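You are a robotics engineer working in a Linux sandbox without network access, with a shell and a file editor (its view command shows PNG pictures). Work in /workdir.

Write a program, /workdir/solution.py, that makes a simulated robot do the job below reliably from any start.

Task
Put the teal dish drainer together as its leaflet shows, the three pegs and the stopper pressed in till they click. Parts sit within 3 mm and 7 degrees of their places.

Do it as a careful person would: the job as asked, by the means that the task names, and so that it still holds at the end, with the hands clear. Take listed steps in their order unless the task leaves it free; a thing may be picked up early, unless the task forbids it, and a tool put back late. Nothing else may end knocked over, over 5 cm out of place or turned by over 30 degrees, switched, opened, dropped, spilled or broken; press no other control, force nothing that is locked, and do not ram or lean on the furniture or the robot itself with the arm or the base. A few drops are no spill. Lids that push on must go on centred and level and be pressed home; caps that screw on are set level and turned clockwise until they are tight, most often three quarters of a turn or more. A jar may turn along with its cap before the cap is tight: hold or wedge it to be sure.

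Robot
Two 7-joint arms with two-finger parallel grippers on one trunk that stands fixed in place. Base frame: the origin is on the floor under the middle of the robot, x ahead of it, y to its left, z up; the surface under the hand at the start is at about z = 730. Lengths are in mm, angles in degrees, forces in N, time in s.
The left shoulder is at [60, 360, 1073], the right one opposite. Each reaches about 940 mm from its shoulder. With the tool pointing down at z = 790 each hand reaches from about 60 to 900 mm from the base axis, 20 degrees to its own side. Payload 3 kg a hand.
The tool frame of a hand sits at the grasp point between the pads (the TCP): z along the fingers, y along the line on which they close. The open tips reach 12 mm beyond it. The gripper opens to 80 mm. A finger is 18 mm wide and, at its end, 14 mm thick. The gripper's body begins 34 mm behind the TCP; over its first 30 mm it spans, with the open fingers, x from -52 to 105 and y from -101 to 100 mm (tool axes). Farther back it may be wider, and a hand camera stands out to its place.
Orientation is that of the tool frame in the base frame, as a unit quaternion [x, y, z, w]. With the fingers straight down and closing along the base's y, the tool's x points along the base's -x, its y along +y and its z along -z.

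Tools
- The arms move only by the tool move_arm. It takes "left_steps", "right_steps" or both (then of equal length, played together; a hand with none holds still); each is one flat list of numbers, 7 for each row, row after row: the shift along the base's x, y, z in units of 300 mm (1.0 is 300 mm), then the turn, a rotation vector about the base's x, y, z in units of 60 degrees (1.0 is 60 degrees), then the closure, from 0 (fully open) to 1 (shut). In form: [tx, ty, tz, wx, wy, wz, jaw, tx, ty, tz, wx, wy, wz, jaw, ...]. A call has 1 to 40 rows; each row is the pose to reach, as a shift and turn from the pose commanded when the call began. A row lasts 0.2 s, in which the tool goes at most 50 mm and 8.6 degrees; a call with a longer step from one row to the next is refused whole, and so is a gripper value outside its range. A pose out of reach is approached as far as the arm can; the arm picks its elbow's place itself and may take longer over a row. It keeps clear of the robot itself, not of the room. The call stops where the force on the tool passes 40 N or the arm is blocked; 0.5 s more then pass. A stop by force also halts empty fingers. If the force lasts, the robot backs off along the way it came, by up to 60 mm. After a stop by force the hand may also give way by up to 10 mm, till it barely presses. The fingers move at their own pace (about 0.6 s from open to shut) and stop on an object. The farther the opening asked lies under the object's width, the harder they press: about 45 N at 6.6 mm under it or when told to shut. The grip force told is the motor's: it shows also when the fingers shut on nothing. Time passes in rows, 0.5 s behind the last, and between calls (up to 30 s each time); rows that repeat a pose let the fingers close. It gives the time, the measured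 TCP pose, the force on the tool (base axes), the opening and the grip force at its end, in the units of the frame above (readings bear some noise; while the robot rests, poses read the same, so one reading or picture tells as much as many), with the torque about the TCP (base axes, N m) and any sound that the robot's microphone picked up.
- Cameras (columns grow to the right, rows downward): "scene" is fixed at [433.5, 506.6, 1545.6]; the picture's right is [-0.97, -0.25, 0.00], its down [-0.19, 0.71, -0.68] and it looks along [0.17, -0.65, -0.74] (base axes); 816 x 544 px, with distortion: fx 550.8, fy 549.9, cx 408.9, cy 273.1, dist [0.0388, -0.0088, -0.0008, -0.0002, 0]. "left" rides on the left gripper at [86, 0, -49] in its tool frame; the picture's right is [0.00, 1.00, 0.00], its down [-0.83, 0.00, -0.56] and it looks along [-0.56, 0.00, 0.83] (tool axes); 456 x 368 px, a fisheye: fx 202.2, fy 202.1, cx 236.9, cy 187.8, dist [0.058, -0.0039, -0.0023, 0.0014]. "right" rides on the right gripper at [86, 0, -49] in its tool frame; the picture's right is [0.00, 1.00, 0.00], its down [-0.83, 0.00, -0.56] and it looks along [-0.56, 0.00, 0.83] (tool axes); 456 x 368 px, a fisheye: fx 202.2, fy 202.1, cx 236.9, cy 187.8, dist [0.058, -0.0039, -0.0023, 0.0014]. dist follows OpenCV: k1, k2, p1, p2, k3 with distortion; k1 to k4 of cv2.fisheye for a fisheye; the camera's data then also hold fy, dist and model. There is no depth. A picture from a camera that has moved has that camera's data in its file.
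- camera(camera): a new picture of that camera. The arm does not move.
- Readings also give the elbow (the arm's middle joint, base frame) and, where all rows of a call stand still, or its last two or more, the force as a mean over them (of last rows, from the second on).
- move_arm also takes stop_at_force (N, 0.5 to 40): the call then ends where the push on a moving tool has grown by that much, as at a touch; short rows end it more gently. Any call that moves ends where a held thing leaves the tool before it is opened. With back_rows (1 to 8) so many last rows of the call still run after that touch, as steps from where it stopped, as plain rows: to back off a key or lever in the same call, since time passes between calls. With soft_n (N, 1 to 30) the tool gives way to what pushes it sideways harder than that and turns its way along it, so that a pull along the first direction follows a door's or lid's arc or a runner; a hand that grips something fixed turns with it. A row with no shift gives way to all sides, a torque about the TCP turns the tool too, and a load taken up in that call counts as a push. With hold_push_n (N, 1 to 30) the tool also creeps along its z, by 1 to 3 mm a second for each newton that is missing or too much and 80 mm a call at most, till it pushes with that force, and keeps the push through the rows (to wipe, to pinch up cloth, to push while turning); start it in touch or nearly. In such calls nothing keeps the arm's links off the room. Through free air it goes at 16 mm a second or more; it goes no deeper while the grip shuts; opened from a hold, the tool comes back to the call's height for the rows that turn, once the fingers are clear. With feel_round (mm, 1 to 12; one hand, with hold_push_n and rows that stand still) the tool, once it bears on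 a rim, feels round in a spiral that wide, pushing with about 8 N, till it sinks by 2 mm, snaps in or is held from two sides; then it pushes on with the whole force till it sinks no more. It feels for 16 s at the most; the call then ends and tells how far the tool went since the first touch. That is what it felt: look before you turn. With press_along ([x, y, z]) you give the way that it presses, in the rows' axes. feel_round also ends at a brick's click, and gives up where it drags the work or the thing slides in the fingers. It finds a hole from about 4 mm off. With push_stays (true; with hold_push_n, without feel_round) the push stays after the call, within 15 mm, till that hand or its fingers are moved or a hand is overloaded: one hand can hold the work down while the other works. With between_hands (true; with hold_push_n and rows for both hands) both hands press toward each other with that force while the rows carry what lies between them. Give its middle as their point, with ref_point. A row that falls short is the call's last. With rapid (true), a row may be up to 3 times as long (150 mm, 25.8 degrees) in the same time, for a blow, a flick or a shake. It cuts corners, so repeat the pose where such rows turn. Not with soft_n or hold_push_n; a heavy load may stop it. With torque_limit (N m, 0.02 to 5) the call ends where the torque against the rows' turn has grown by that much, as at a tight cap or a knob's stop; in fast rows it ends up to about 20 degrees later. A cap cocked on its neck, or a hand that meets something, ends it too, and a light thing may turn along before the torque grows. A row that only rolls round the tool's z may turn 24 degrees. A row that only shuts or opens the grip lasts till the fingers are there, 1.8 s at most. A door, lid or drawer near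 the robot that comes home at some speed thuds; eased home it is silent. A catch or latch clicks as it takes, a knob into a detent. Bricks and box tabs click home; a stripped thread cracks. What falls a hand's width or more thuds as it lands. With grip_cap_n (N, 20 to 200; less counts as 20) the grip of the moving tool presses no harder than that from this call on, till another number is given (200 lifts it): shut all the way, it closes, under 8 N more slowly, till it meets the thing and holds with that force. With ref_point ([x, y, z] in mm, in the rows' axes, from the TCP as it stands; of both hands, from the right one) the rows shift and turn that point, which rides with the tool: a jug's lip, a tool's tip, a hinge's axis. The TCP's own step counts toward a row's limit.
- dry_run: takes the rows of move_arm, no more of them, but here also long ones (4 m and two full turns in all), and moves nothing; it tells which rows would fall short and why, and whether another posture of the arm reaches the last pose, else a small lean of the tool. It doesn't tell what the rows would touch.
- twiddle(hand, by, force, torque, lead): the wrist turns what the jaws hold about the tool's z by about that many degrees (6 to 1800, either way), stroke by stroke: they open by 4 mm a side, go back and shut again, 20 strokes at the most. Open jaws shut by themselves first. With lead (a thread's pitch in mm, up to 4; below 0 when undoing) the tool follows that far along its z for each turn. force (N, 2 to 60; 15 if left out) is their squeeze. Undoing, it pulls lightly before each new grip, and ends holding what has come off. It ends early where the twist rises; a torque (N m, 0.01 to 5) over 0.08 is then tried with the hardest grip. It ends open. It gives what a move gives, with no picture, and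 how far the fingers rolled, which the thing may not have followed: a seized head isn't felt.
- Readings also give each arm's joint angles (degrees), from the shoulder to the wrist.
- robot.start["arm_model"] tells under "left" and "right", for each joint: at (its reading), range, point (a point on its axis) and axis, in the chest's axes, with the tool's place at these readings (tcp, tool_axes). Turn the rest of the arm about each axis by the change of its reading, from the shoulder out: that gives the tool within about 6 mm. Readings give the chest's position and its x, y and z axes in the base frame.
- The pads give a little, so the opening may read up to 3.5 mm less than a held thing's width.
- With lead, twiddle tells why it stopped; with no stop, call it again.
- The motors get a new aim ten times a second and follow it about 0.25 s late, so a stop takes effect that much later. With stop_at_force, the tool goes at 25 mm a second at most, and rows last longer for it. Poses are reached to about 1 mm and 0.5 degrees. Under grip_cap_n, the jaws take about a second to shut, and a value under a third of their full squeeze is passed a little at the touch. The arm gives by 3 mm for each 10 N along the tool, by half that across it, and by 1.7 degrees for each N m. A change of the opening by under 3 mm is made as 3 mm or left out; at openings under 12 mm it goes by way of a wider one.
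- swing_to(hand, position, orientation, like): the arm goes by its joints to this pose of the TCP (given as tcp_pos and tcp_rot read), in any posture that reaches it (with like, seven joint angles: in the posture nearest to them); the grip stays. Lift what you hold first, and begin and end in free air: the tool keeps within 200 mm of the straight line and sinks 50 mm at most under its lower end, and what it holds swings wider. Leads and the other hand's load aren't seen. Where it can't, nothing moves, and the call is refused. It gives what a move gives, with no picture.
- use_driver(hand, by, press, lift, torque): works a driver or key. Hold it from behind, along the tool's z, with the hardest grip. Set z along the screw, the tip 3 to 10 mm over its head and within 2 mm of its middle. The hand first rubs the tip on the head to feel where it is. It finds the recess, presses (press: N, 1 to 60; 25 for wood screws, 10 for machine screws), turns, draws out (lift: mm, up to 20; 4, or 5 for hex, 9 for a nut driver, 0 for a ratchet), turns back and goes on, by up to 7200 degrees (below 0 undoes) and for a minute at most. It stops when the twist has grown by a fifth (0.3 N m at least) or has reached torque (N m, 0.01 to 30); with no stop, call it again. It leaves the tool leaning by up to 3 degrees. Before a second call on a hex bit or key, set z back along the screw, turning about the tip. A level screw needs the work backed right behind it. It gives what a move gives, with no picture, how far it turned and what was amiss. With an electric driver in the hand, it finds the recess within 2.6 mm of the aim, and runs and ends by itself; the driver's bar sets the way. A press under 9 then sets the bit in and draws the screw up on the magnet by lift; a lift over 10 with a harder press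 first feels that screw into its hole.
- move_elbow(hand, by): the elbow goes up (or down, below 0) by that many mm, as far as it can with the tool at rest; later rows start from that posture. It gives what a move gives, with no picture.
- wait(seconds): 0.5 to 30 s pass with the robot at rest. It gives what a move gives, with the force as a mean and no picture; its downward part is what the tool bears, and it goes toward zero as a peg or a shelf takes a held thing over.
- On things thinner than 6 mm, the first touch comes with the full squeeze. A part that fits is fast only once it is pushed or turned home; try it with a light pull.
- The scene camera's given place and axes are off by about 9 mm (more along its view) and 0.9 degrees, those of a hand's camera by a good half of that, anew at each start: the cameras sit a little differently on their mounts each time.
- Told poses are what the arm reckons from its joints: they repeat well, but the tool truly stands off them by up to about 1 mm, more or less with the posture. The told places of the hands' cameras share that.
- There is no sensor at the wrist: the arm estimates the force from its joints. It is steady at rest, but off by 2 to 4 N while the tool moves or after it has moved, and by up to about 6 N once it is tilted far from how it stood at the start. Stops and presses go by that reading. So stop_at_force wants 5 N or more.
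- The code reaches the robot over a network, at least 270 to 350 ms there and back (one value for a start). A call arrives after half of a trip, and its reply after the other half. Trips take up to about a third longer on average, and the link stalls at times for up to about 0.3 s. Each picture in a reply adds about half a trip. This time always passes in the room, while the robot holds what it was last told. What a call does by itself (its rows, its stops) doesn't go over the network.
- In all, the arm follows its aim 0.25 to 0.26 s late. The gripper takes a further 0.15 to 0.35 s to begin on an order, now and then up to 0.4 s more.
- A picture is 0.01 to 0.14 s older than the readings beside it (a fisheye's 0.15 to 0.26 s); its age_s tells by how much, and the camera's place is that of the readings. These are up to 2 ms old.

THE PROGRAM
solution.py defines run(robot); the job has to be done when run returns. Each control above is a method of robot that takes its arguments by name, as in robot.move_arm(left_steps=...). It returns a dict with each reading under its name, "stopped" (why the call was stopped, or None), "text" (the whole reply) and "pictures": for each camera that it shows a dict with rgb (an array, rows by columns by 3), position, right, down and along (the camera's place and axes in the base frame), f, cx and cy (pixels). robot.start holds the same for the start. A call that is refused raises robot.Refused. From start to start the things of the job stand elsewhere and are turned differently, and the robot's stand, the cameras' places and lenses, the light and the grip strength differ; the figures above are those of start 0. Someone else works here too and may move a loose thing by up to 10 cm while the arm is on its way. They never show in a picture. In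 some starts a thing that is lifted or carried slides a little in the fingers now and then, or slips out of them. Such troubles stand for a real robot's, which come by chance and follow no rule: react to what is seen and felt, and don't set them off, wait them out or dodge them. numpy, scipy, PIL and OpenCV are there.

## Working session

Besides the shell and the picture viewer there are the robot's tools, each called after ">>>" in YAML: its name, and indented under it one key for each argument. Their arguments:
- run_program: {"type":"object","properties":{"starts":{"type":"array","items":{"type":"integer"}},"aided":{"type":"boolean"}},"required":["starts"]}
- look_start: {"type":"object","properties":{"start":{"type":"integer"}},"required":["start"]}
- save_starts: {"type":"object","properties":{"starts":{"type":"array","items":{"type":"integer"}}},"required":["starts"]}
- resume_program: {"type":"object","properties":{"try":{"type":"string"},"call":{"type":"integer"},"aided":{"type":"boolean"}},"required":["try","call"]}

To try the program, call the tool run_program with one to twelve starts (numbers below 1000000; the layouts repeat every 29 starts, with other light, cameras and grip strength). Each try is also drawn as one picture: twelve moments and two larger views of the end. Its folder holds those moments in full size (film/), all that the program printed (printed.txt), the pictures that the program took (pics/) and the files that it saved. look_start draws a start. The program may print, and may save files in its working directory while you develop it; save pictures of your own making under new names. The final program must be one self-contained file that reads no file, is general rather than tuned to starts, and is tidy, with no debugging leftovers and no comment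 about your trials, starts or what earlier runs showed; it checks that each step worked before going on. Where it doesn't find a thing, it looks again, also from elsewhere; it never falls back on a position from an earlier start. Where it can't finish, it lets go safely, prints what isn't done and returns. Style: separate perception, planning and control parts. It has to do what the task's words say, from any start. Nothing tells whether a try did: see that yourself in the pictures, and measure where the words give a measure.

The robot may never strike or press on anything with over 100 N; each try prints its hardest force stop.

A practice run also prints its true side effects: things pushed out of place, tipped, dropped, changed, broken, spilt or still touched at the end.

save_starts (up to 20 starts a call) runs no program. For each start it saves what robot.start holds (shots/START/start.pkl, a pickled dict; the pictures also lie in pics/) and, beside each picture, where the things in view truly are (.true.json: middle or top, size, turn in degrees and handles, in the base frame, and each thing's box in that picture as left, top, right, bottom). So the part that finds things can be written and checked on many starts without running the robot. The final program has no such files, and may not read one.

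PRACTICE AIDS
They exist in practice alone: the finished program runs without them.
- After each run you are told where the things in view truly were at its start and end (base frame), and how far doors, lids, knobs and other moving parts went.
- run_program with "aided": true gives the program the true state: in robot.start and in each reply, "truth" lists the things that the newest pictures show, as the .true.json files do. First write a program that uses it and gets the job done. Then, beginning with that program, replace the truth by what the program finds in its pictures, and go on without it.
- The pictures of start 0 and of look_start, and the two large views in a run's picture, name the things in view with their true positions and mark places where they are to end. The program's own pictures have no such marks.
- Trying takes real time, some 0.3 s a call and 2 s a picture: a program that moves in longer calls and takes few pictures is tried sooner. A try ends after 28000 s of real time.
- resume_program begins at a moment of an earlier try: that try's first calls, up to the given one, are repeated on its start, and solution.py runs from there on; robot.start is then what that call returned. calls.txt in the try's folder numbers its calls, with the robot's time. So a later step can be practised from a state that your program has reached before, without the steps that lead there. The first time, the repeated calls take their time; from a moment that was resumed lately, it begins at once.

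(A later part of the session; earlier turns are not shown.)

View /workdir/v/cs8.png

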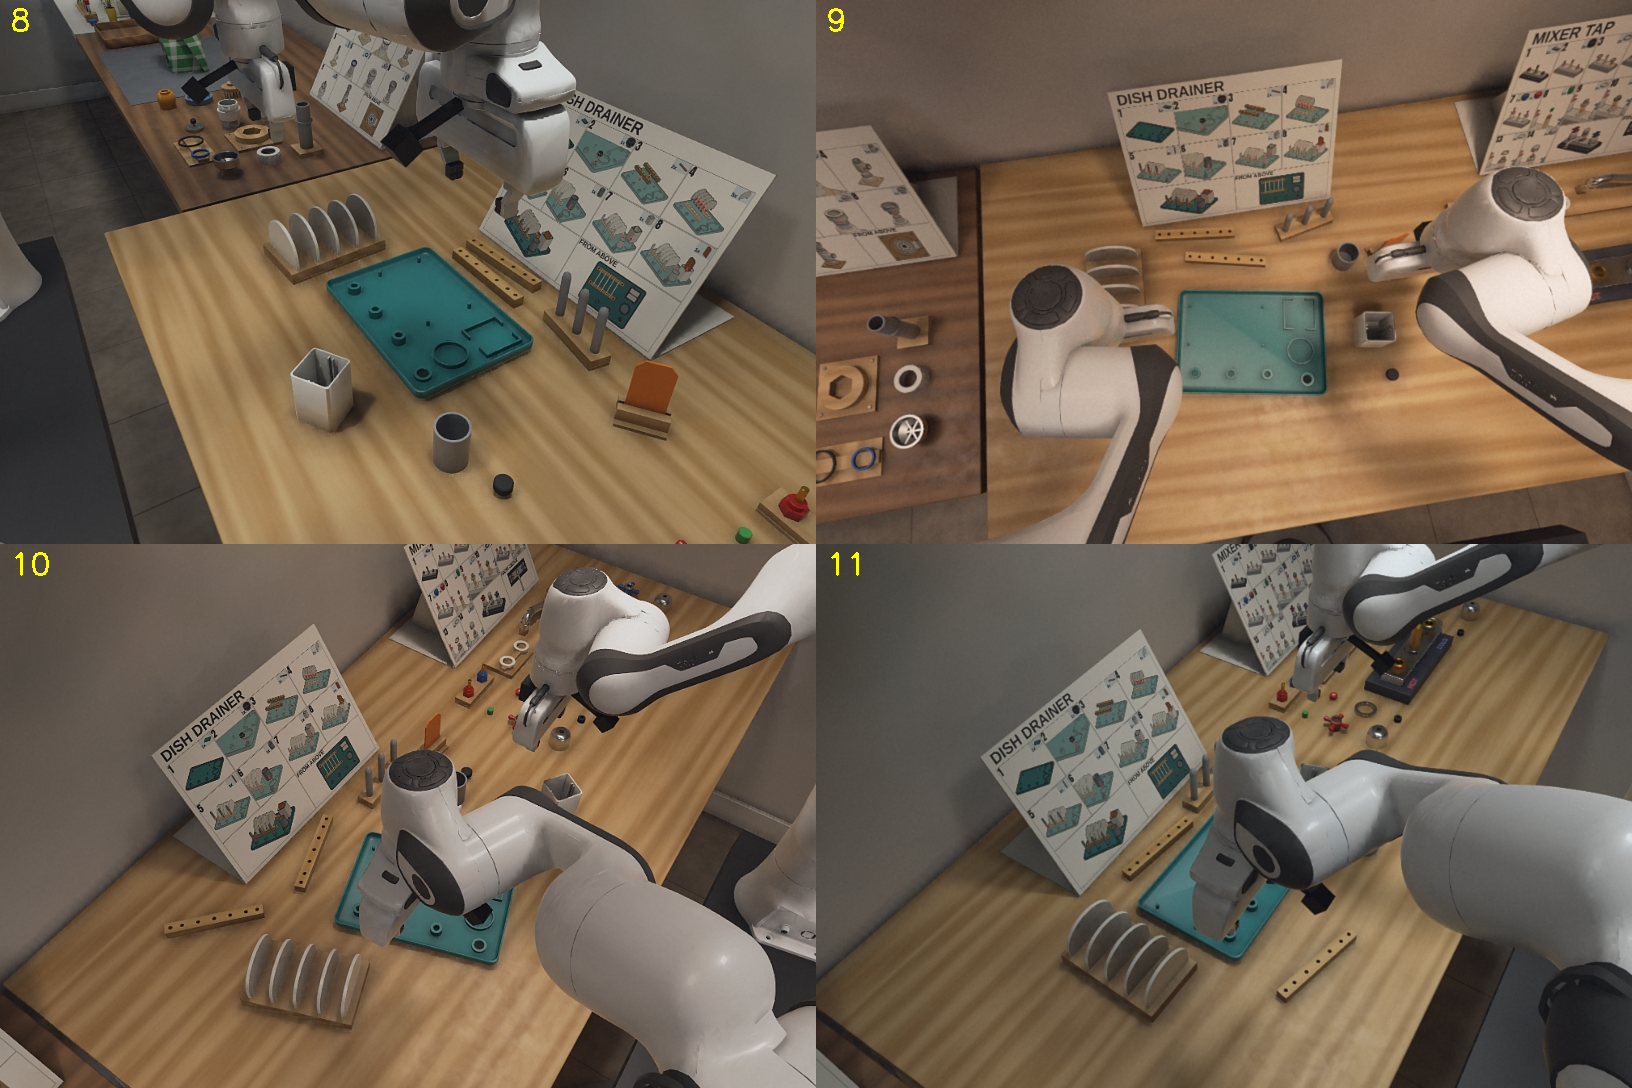

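View /workdir/v/cs16.png

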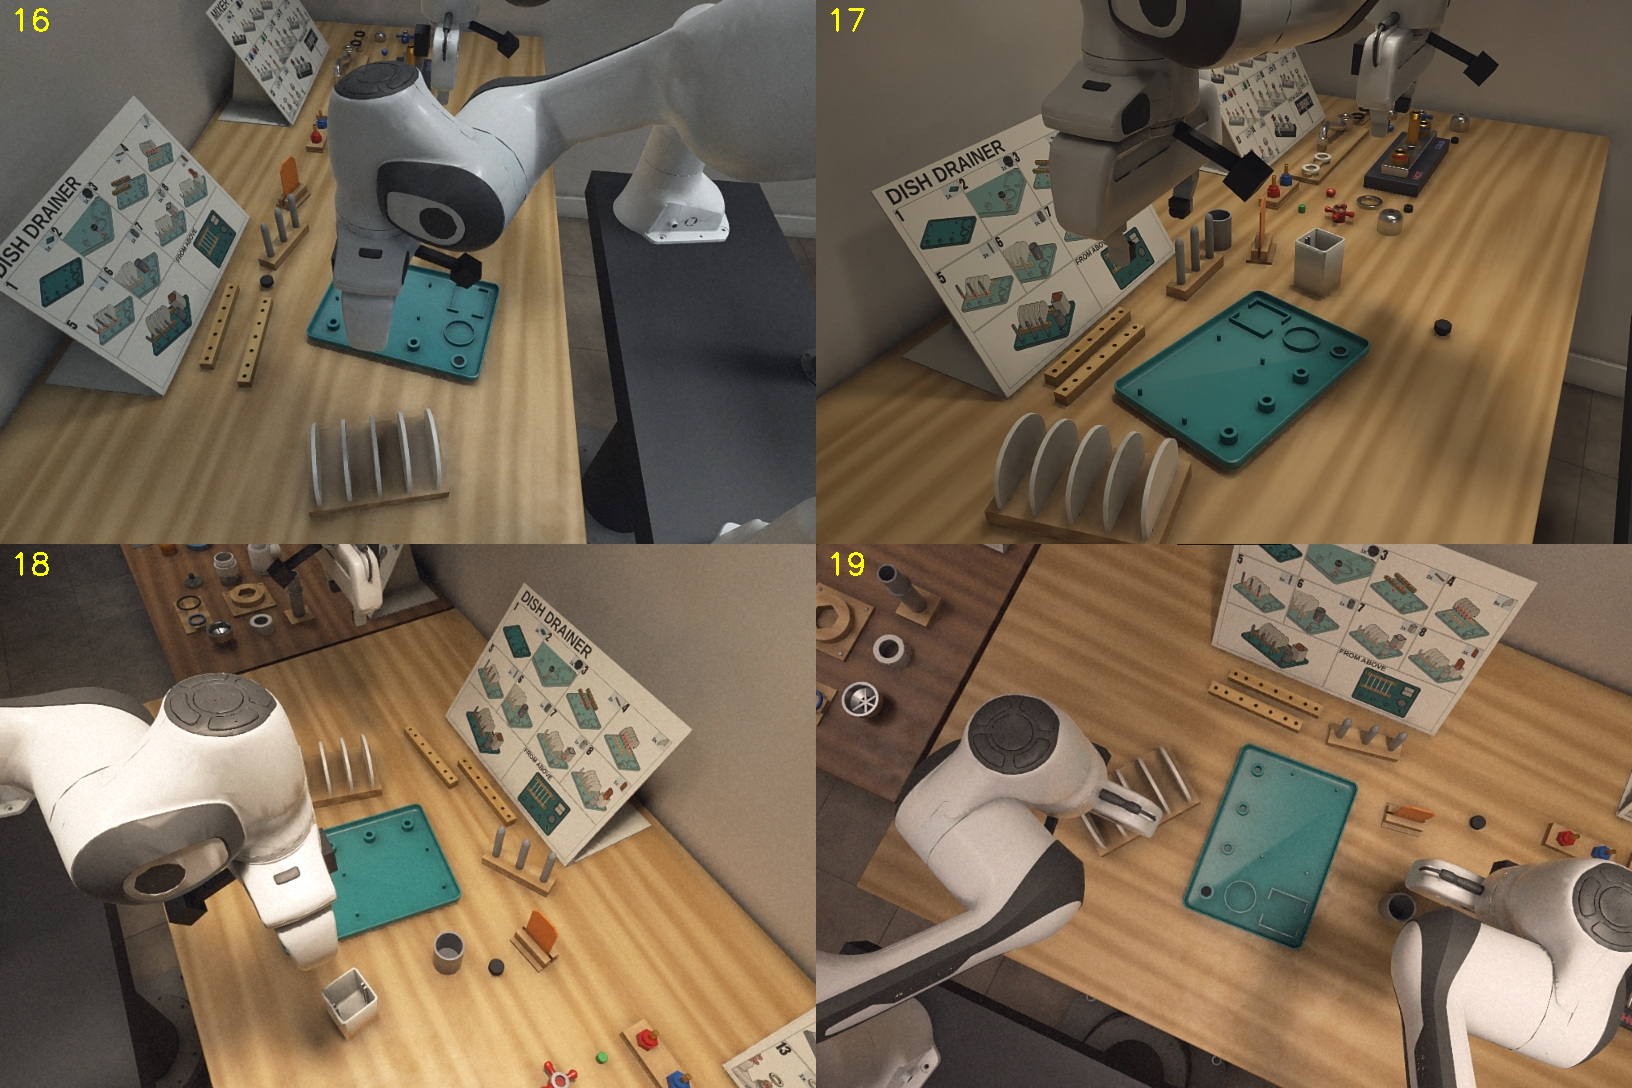

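```bash
cd /workdir; cat > solution.py <<'E'
import numpy as np, pickle, time, os, sys
from scipy.spatial.transform import Rotation as Rot
CAM_P=np.array([86,0,-49.]); CAM_R=np.array([[0,1,0],[-0.8277,0,-0.5612],[-0.5612,0,0.8277]]).T
class Arm:
    def __init__(s,robot,h):
        s.r=robot; s.h=h; s.p=np.array(robot.start[h+'_tcp_pos']); s.R=Rot.from_quat(robot.start[h+'_tcp_rot']); s.j=0
    def go(s,p,R,j=None,**kw):
        j=s.j if j is None else j
        d=np.array(p)-s.p; w=(R*s.R.inv()).as_rotvec(degrees=True)
        n=int(max(np.linalg.norm(d)/45,np.linalg.norm(w)/8))+1
        rows=[]
        for i in range(1,n+1): rows+=list(d*i/n/300)+list(w*i/n/60)+[j]
        rows+=rows[-7:]
        o=s.r.move_arm(**{s.h+'_steps':[float(x) for x in rows]},**kw)
        s.p=np.array(o[s.h+'_tcp_pos']); s.R=Rot.from_quat(o[s.h+'_tcp_rot']); s.j=j
        print(s.h,'to',np.round(p),'got',s.p,o['stopped'],list(o.get('pictures',{})))
        return o
    def look(s,target,dirn,dist,up=(0,0,1)):
        a=np.array(dirn,float); a/=np.linalg.norm(a)
        dn=np.array(up,float); dn-=a*(dn@a); dn/=np.linalg.norm(dn)
        C=np.column_stack([np.cross(dn,a),dn,a])
        R=C@CAM_R.T
        c=np.array(target)-a*dist
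        return s.go(c-R@CAM_P,Rot.from_matrix(R))
def run(robot):
    print(os.getcwd(),os.listdir('.'),sys.version,[m for m in dir(robot) if not m.startswith('_')])
    L=Arm(robot,'left'); R=Arm(robot,'right')
    o=R.go(R.p+[-100,-200,0],R.R)
    print(o['text']); print(o.keys())
    o=L.go(L.p+[-100,200,0],L.R)
    o=robot.camera(camera='scene'); print(o['text']); print(o.keys())
    for y in (100,0,-100):
        L.look([950,y,860],[1,0,-0.6],230)
        robot.camera(camera='left')
E
```

```text
(no output)
```

>>> run_program:
  starts: [8]
  aided: true

```text
start 8: the program ran to its end; ended at 13 s after 9 calls; force stops 0; side effects: none; picture: runs/004_start8/film.png
truly, at the start (base frame, mm): drainer base middle [638.0, -51.0, 740.0], turned -89.0 degrees; bamboo rail middle [785.0, -19.0, 739.0], turned -88.0 degrees; bamboo rail middle [831.0, -3.0, 739.0], turned -84.0 degrees; plate divider middle [502.0, 197.0, 778.0], turned -85.0 degrees; plate divider middle [542.0, 200.0, 778.0], turned -85.0 degrees; plate divider middle [582.0, 204.0, 778.0], turned -85.0 degrees; plate divider middle [622.0, 207.0, 778.0], turned -85.0 degrees; plate divider middle [662.0, 210.0, 778.0], turned -85.0 degrees; cutlery cup middle [421.0, -149.0, 772.0], turned 33.0 degrees; cup partition middle [773.0, -376.0, 786.0], turned -52.0 degrees; brush pot middle [524.0, -297.0, 760.0], turned 172.0 degrees; glass peg middle [814.0, -171.0, 783.0], turned -99.0 degrees; glass peg middle [808.0, -215.0, 783.0], turned -99.0 degrees; glass peg middle [801.0, -260.0, 783.0], turned -99.0 degrees; drain stopper middle [551.0, -367.0, 739.0], turned 50.0 degrees; divider block middle [582.0, 204.0, 741.0], turned -85.0 degrees
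truly, at the end (base frame, mm): drainer base middle [638.0, -51.0, 740.0], turned -89.0 degrees; bamboo rail middle [785.0, -19.0, 739.0], turned -88.0 degrees; bamboo rail middle [831.0, -3.0, 739.0], turned -84.0 degrees; plate divider middle [502.0, 197.0, 778.0], turned -85.0 degrees; plate divider middle [542.0, 200.0, 778.0], turned -85.0 degrees; plate divider middle [582.0, 204.0, 778.0], turned -85.0 degrees; plate divider middle [622.0, 207.0, 778.0], turned -85.0 degrees; plate divider middle [662.0, 210.0, 778.0], turned -85.0 degrees; cutlery cup middle [421.0, -149.0, 772.0], turned 33.0 degrees; cup partition middle [773.0, -376.0, 786.0], turned -52.0 degrees; brush pot middle [524.0, -297.0, 760.0], turned 172.0 degrees; glass peg middle [814.0, -171.0, 783.0], turned -99.0 degrees; glass peg middle [808.0, -215.0, 783.0], turned -99.0 degrees; glass peg middle [801.0, -260.0, 783.0], turned -99.0 degrees; drain stopper middle [551.0, -367.0, 739.0], turned 50.0 degrees; drainer leaflet middle [965.0, -94.0, 863.0], turned -90.0 degrees
/workdir/runs/004_start8 ['.link', 'solution.py', 'printed.txt', 'pics'] 3.13.15 (main, Aug  5 2026, 12:25:43) [GCC 15.3.0] ['Refused', 'start']
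right to [ 486. -432. 1070.] got [ 486.  -433.  1070.2] None []
time_s: 2.1
left_tcp_pos: [505.3, 209.8, 997.1]
left_tcp_rot: [0.0, 1.0, 0.0, 0.001]
left_wrist_force: [1.0, 1.1, 0.3]
left_torque: [-0.06, 0.01, -0.01]
left_grip_width: 79.9
left_finger_force: 0.0
left_joint angles: [13.1, -7.7, 5.5, 139.3, 0.9, 48.4, 18.0]
left_elbow: [96.1, 342.9, 1396.9]
right_tcp_pos: [486.0, -433.0, 1070.2]
right_tcp_rot: [0.0, 1.0, 0.0, 0.0]
right_wrist_force: [0.6, -0.4, -0.2]
right_torque: [-0.04, -0.04, -0.07]
right_grip_width: 79.9
right_finger_force: 0.1
right_joint angles: [-1.1, -20.0, -8.1, 139.9, -3.2, 60.0, -7.2]
right_elbow: [28.0, -371.0, 1398.2]
right joints allow a turn about the tool's z of: [130.0, -240.0]
chest position: [-0.1, -0.1, 1073.0]
chest axes: [[1.0, -0.0001, 0.0], [0.0001, 1.0, 0.0], [0.0, 0.0, 1.0]]
dict_keys(['stopped', 'text', 'time_s', 'left_tcp_pos', 'left_tcp_rot', 'left_wrist_force', 'left_torque', 'left_grip_width', 'left_finger_force', 'left_joint angles', 'left_elbow', 'right_tcp_pos', 'right_tcp_rot', 'right_wrist_force', 'right_torque', 'right_grip_width', 'right_finger_force', 'right_joint angles', 'right_elbow', "right joints allow a turn about the tool's z of", 'chest position', 'chest axes', 'truth', 'pictures'])
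left to [405. 410. 997.] got [404.8 410.3 996.6] None []
taken
dict_keys(['stopped', 'text', 'taken', 'truth', 'pictures'])
left to [851. 100. 970.] got [850.6  99.2 969.8] None []
left to [851.   0. 970.] got [8.522e+02 1.000e-01 9.702e+02] None []
left to [ 851. -100.  970.] got [851.7 -17.6 970.8] None []
```

```bash
cd /workdir; ls -laR runs/004_start8; cat runs/004_start8/calls.txt; cat runs/004_start8/printed.txt | head -5; python3 -c "
import cv2,glob,numpy as np
fs=sorted(glob.glob('runs/004_start8/pics/*left.png'))[1:]
print(fs)
cv2.imwrite('v/a.png',np.hstack([cv2.resize(cv2.imread(f)[::-1,::-1],None,fx=1.5,fy=1.5,interpolation=cv2.INTER_CUBIC) for f in fs]))"
```

```text
runs/004_start8:
total 1116
drwxr-xr-x 4 agent agent    4096 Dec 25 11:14 .
drwxr-xr-x 4 agent agent    4096 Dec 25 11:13 ..
-rw-r--r-- 1 agent agent     149 Jan  1  1970 calls.txt
drwxr-xr-x 2 agent agent    4096 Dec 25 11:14 film
-rw-r--r-- 1 agent agent 1113454 Jan  1  1970 film.png
drwxr-xr-x 2 agent agent    4096 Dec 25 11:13 pics
-rw-r--r-- 1 agent agent    1718 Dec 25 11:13 printed.txt
-rw-r--r-- 1 agent agent    1677 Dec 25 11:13 solution.py

runs/004_start8/film:
total 3312
drwxr-xr-x 2 agent agent   4096 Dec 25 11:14 .
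drwxr-xr-x 4 agent agent   4096 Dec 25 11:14 ..
-rw-r--r-- 1 agent agent 294914 Jan  1  1970 00_0s.png
-rw-r--r-- 1 agent agent 294914 Jan  1  1970 01_0s.png
-rw-r--r-- 1 agent agent 279218 Jan  1  1970 02_5s.png
-rw-r--r-- 1 agent agent 279218 Jan  1  1970 03_5s.png
-rw-r--r-- 1 agent agent 279218 Jan  1  1970 04_5s.png
-rw-r--r-- 1 agent agent 279218 Jan  1  1970 05_5s.png
-rw-r--r-- 1 agent agent 272825 Jan  1  1970 06_11s.png
-rw-r--r-- 1 agent agent 272825 Jan  1  1970 07_11s.png
-rw-r--r-- 1 agent agent 272825 Jan  1  1970 08_11s.png
-rw-r--r-- 1 agent agent 272825 Jan  1  1970 09_11s.png
-rw-r--r-- 1 agent agent 277214 Jan  1  1970 10_13s.png
-rw-r--r-- 1 agent agent 277214 Jan  1  1970 11_13s.png

runs/004_start8/pics:
total 2220
drwxr-xr-x 2 agent agent   4096 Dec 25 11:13 .
drwxr-xr-x 4 agent agent   4096 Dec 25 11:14 ..
-rw-r--r-- 1 agent agent    270 Jan  1  1970 000_left.json
-rw-r--r-- 1 agent agent 201401 Jan  1  1970 000_left.png
-rw-r--r-- 1 agent agent    270 Jan  1  1970 000_right.json
-rw-r--r-- 1 agent agent 260101 Jan  1  1970 000_right.png
-rw-r--r-- 1 agent agent    277 Jan  1  1970 000_scene.json
-rw-r--r-- 1 agent agent 593886 Jan  1  1970 000_scene.png
-rw-r--r-- 1 agent agent    277 Jan  1  1970 003_scene.json
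-rw-r--r-- 1 agent agent 567191 Jan  1  1970 003_scene.png
-rw-r--r-- 1 agent agent    266 Jan  1  1970 005_left.json
-rw-r--r-- 1 agent agent 199604 Jan  1  1970 005_left.png
-rw-r--r-- 1 agent agent    266 Jan  1  1970 008_left.json
-rw-r--r-- 1 agent agent 200982 Jan  1  1970 008_left.png
-rw-r--r-- 1 agent agent    268 Jan  1  1970 010_left.json
-rw-r--r-- 1 agent agent 199533 Jan  1  1970 010_left.png
1 2.1 s move_arm
2 4.3 s move_arm
3 4.7 s camera
4 8.5 s move_arm
5 8.9 s camera
6 10.7 s move_arm
7 11.0 s camera
8 12.4 s move_arm
9 12.8 s camera
/workdir/runs/004_start8 ['.link', 'solution.py', 'printed.txt', 'pics'] 3.13.15 (main, Aug  5 2026, 12:25:43) [GCC 15.3.0] ['Refused', 'start']
right to [ 486. -432. 1070.] got [ 486.  -433.  1070.2] None []
time_s: 2.1
left_tcp_pos: [505.3, 209.8, 997.1]
left_tcp_rot: [0.0, 1.0, 0.0, 0.001]
['runs/004_start8/pics/005_left.png', 'runs/004_start8/pics/008_left.png', 'runs/004_start8/pics/010_left.png']
```

View /workdir/runs/004_start8/film.png

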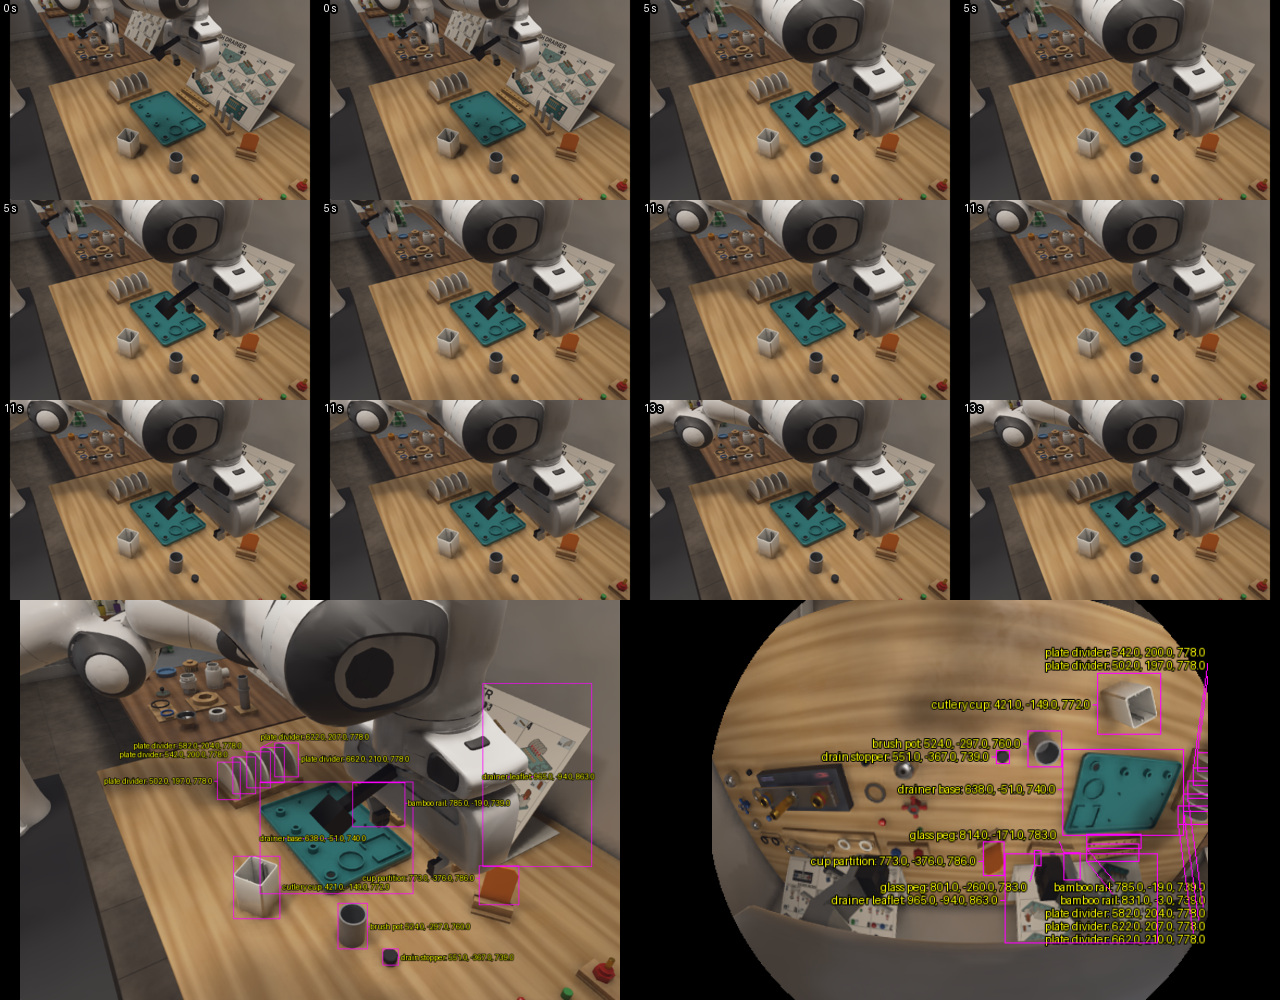

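View /workdir/v/a.png

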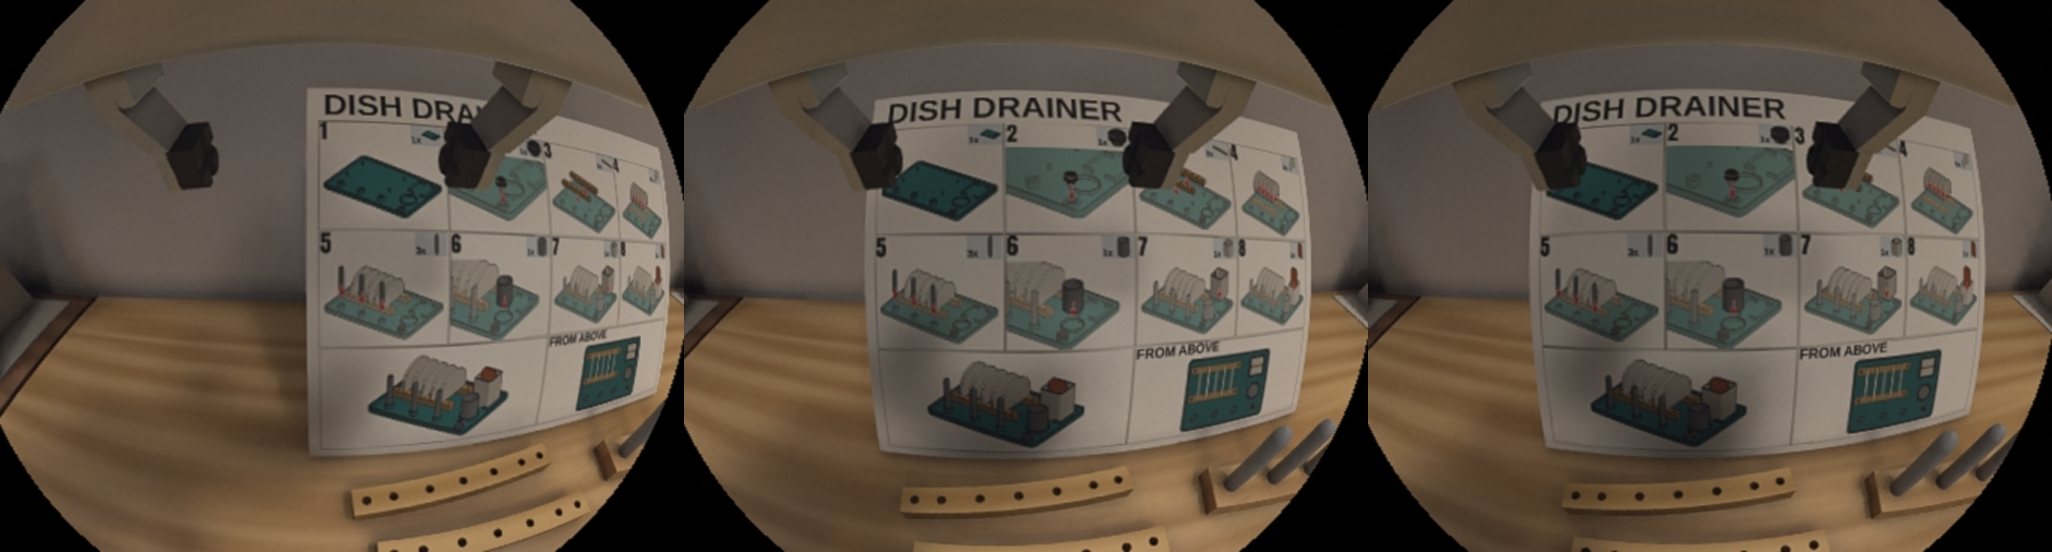

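```bash
cd /workdir; mkdir -p dev; cat > dev/ex.py <<'E'
import numpy as np, pickle, time, os, sys
from scipy.spatial.transform import Rotation as Rot
CAM_P=np.array([86,0,-49.]); CAM_R=np.array([[0,1,0],[-0.8277,0,-0.5612],[-0.5612,0,0.8277]]).T
LOG=[]
def down(yaw): return Rot.from_euler('z',yaw,degrees=True)*Rot.from_quat([0,1,0,0])
class Arm:
    def __init__(s,robot,h):
        s.r=robot; s.h=h; s.p=np.array(robot.start[h+'_tcp_pos']); s.R=Rot.from_quat(robot.start[h+'_tcp_rot']); s.j=0; s.o=robot.start
    def go(s,p,R=None,j=None,v=45,hold=1,**kw):
        j=s.j if j is None else j
        R=s.R if R is None else R
        d=np.array(p)-s.p; w=(R*s.R.inv()).as_rotvec(degrees=True)
        n=int(max(np.linalg.norm(d)/v,np.linalg.norm(w)/8))+1
        rows=[]
        for i in range(1,n+1): rows+=list(d*i/n/300)+list(w*i/n/60)+[j]
        rows+=rows[-7:]*hold
        o=s.r.move_arm(**{s.h+'_steps':[float(x) for x in rows]},**kw)
        s.p=np.array(p,float); s.R=R; s.j=j
        m=np.array(o[s.h+'_tcp_pos'])
        if o['stopped'] or np.linalg.norm(m-s.p)>4 or kw.get('hold_push_n'):
            s.p=m; s.R=Rot.from_quat(o[s.h+'_tcp_rot'])
        extra={k:v for k,v in o.items() if not k.startswith(('left','right','chest')) and k not in('text','truth','pictures','stopped','time_s')}
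        print(s.h,'to',np.round(p,1),'got',m,'F',o[s.h+'_wrist_force'],'w',o[s.h+'_grip_width'],o[s.h+'_finger_force'],o['stopped'],extra)
        s.o=o
        return o
    def look(s,target,dirn,dist,up=(0,0,1)):
        a=np.array(dirn,float); a/=np.linalg.norm(a)
        dn=np.array(up,float); dn-=a*(dn@a); dn/=np.linalg.norm(dn)
        C=np.column_stack([np.cross(dn,a),dn,a])
        R=C@CAM_R.T
        c=np.array(target)-a*dist
        return s.go(c-R@CAM_P,Rot.from_matrix(R))
    def pic(s,tag='',cam=None):
        cam=cam or s.h
        o=s.r.camera(camera=cam)
        LOG.append(dict(tag=tag,cam=cam,pic=o['pictures'][cam],truth=o.get('truth'),state={k:v for k,v in s.o.items() if k not in('pictures','truth','text')}))
        pickle.dump(LOG,open('log.pkl','wb'))
        return o
E
cat > solution.py <<'E'
import sys; sys.path.insert(0,'/workdir/dev')
from ex import *
def run(robot):
    print(robot.start['truth'])
    L=Arm(robot,'left'); R=Arm(robot,'right')
    o=L.go(L.p+[-100,200,0],L.R)
    n=np.array([np.cos(np.radians(25)),0,-np.sin(np.radians(25))]); u=np.array([-n[2],0,n[0]])
    c=np.array([965,-94,863.])
    R.go([700,-232,1070])
    for dv,dy in ((60,-120),(60,-30),(-10,-120),(-10,-30),(-60,-100)):
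        R.look(c+u*dv+[0,dy,0],[1,0,-0.6],165)
        o=R.pic('leaf')
    print(o['truth'])
    R.go([700,-100,950],down(0))
    for yaw,p in ((0,[680,-51,900]),(0,[640,-130,830]),(0,[720,-130,830]),(0,[640,0,830]),(0,[720,20,830]),(60,[640,0,850]),(-60,[680,-140,870]),(90,[650,-50,880])):
        R.go(p,down(yaw)); R.pic('base')
    R.go([600,-200,950],down(0))
    for yaw,p in ((0,[460,-149,880]),(33,[421,-149,850]),(0,[550,-297,840]),(0,[551,-367,780]),(0,[551,-367,742]),(0,[551,-367,880]),(0,[740,-376,880]),(38,[773,-376,870]),(-52,[773,-376,870]),(0,[810,-215,880]),(0,[810,-50,820])):
        R.go(p,down(yaw)); R.pic('parts')
    R.go([600,-300,1000],down(0))
    for yaw,p in ((0,[582,204,900]),(0,[502,197,860]),(-85,[582,204,880])):
        L.go(p,down(yaw)); L.pic('div')
E
```

```text
(no output)
```

>>> run_program:
  starts: [8]
  aided: true

```text
start 8: the program ran to its end; ended at 85 s after 59 calls; force stops 0; side effects: none; picture: runs/005_start8/film.png
truly, at the start (base frame, mm): drainer base middle [638.0, -51.0, 740.0], turned -89.0 degrees; bamboo rail middle [785.0, -19.0, 739.0], turned -88.0 degrees; bamboo rail middle [831.0, -3.0, 739.0], turned -84.0 degrees; plate divider middle [502.0, 197.0, 778.0], turned -85.0 degrees; plate divider middle [542.0, 200.0, 778.0], turned -85.0 degrees; plate divider middle [582.0, 204.0, 778.0], turned -85.0 degrees; plate divider middle [622.0, 207.0, 778.0], turned -85.0 degrees; plate divider middle [662.0, 210.0, 778.0], turned -85.0 degrees; cutlery cup middle [421.0, -149.0, 772.0], turned 33.0 degrees; cup partition middle [773.0, -376.0, 786.0], turned -52.0 degrees; brush pot middle [524.0, -297.0, 760.0], turned 172.0 degrees; glass peg middle [814.0, -171.0, 783.0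], turned -99.0 degrees; glass peg middle [808.0, -215.0, 783.0], turned -99.0 degrees; glass peg middle [801.0, -260.0, 783.0], turned -99.0 degrees; drain stopper middle [551.0, -367.0, 739.0], turned 50.0 degrees; divider block middle [582.0, 204.0, 741.0], turned -85.0 degrees
truly, at the end (base frame, mm): drainer base middle [638.0, -51.0, 740.0], turned -89.0 degrees; bamboo rail middle [785.0, -19.0, 739.0], turned -88.0 degrees; bamboo rail middle [831.0, -3.0, 739.0], turned -84.0 degrees; plate divider middle [502.0, 197.0, 778.0], turned -85.0 degrees; plate divider middle [542.0, 200.0, 778.0], turned -85.0 degrees; plate divider middle [582.0, 204.0, 778.0], turned -85.0 degrees; plate divider middle [622.0, 207.0, 778.0], turned -85.0 degrees; plate divider middle [662.0, 210.0, 778.0], turned -85.0 degrees; cutlery cup middle [421.0, -149.0, 772.0], turned 33.0 degrees; cup partition middle [773.0, -376.0, 786.0], turned -52.0 degrees; brush pot middle [480.0, -320.0, 753.0], turned 95.0 degrees; glass peg middle [814.0, -171.0, 783.0], turned -99.0 degrees; glass peg middle [808.0, -215.0, 783.0], turned -99.0 degrees; glass peg middle [801.0, -260.0, 783.0], turned -99.0 degrees; drain stopper middle [551.0, -367.0, 739.0], turned 50.0 degrees; divider block middle [582.0, 204.0, 741.0], turned -85.0 degrees
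9.0], 'size': [24.0, 24.0, 18.0], 'yaw': 50.0, 'tilt': 0, 'foot_top_z': [730.0, 748.0]}, {'name': 'drainer leaflet', 'centre': [965.0, -94.0, 863.0], 'size': [420.0, 193.0, 265.0], 'yaw': -90.0, 'tilt': 0, 'foot_top_z': [730.0, 995.0]}]
right to [ 700 -100  950] got [ 700.1 -100.1  950.6] F [0.0, -0.4, -0.5] w 79.9 0.0 None {}
right to [680 -51 900] got [680.1 -50.5 900.6] F [1.3, -0.9, 0.5] w 79.9 0.0 None {}
right to [ 640 -130  830] got [ 640.4 -130.9  830.8] F [0.6, 0.6, -0.5] w 79.9 0.0 None {}
right to [ 720 -130  830] got [ 719.7 -130.8  830.1] F [0.5, -1.1, 0.1] w 79.9 0.1 None {}
right to [640   0 830] got [ 6.399e+02 -3.000e-01  8.305e+02] F [-0.5, -2.1, -0.2] w 79.9 0.0 None {}
right to [720  20 830] got [719.8  19.5 830.3] F [-0.1, 0.0, -1.0] w 79.9 0.1 None {}
right to [640   0 850] got [ 6.404e+02 -4.000e-01  8.510e+02] F [0.4, -1.6, -0.1] w 79.9 0.0 None {}
right to [ 680 -140  870] got [ 679.8 -140.4  870.3] F [-0.5, 0.9, -0.1] w 79.9 0.0 None {}
right to [650 -50 880] got [650.1 -49.8 880.7] F [-0.7, -0.7, 0.1] w 79.9 0.0 None {}
right to [ 600 -200  950] got [ 600.4 -200.3  950.7] F [-0.4, 0.4, -1.0] w 79.9 0.1 None {}
right to [ 460 -149  880] got [ 459.7 -149.6  880.9] F [0.8, -0.5, -0.2] w 79.9 0.0 None {}
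right to [ 421 -149  850] got [ 421.2 -149.1  850.8] F [0.9, 0.4, 0.0] w 79.9 0.1 None {}
right to [ 550 -297  840] got [ 550.6 -298.1  840.6] F [-0.9, 0.1, 0.7] w 79.9 0.0 None {}
right to [ 551 -367  780] got [ 550.9 -367.   780.7] F [0.3, 0.3, 1.1] w 79.9 0.0 None {}
right to [ 551 -367  742] got [ 550.9 -367.8  742.7] F [-1.1, 0.2, 0.4] w 79.9 0.1 None {}
right to [ 551 -367  880] got [ 551.7 -367.4  880.9] F [-0.9, -0.9, -1.4] w 79.9 0.0 None {}
right to [ 740 -376  880] got [ 740.7 -376.4  880.4] F [-1.0, -0.4, -0.2] w 79.9 0.2 None {}
right to [ 773 -376  870] got [ 773.2 -377.   870.8] F [0.4, 0.5, -0.2] w 79.9 0.1 None {}
right to [ 773 -376  870] got [ 773.1 -376.1  870.7] F [-1.0, -1.0, -0.1] w 79.9 0.1 None {}
right to [ 810 -215  880] got [ 810.1 -215.5  880.7] F [-0.2, -0.2, 1.1] w 79.9 0.0 None {}
right to [810 -50 820] got [808.6 -61.  824.4] F [-0.9, 0.5, -0.6] w 79.9 0.1 None {}
right to [ 600 -300 1000] got [ 600.2 -300.4 1000.1] F [-0.6, 0.6, -1.9] w 79.9 0.1 None {}
left to [582 204 900] got [582.  203.4 899.8] F [0.7, 0.2, 1.2] w 79.9 0.0 None {}
left to [502 197 860] got [501.9 196.7 860.4] F [0.5, 0.7, 1.5] w 79.9 0.0 None {}
left to [582 204 880] got [582.3 203.6 879.6] F [-0.1, -0.2, 0.8] w 79.9 0.0 None {}
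```

```bash
cd /workdir; cat > dev/sheet.py <<'E'
import pickle,sys,cv2,numpy as np
def sheet(ims,out,cols=2,sc=2,gain=True):
    o=[]
    for i,im in ims:
        im=im[::-1,::-1,::-1].astype(np.float32)
        if gain: im=255*(im/np.percentile(im,99.8)).clip(0,1)**0.8
        im=cv2.resize(im.astype(np.uint8),None,fx=sc,fy=sc,interpolation=cv2.INTER_CUBIC)
        cv2.putText(im,str(i),(5,25),0,0.8,(0,255,255),2); o.append(im)
    while len(o)%cols: o.append(o[0]*0)
    cv2.imwrite(out,np.vstack([np.hstack(o[k:k+cols]) for k in range(0,len(o),cols)]))
if __name__=='__main__':
    L=pickle.load(open(sys.argv[1]+'/log.pkl','rb'))
    idx=eval(sys.argv[2]); cols=int(sys.argv[4]) if len(sys.argv)>4 else 2; sc=float(sys.argv[5]) if len(sys.argv)>5 else 2
    sheet([(f"{i} {L[i]['tag']}",L[i]['pic']['rgb']) for i in idx],sys.argv[3],cols,sc)
E
python3 dev/sheet.py runs/005_start8 '[0,1,2,4]' v/a.png; python3 dev/sheet.py runs/005_start8 '[5,6,7,8]' v/b.png; python3 dev/sheet.py runs/005_start8 '[13,14,15,16]' v/c.png; python3 dev/sheet.py runs/005_start8 '[17,19,20,22]' v/d.png;  python3 dev/sheet.py runs/005_start8 '[23,24,25,26]' v/e.png
```

```text
(no output)
```

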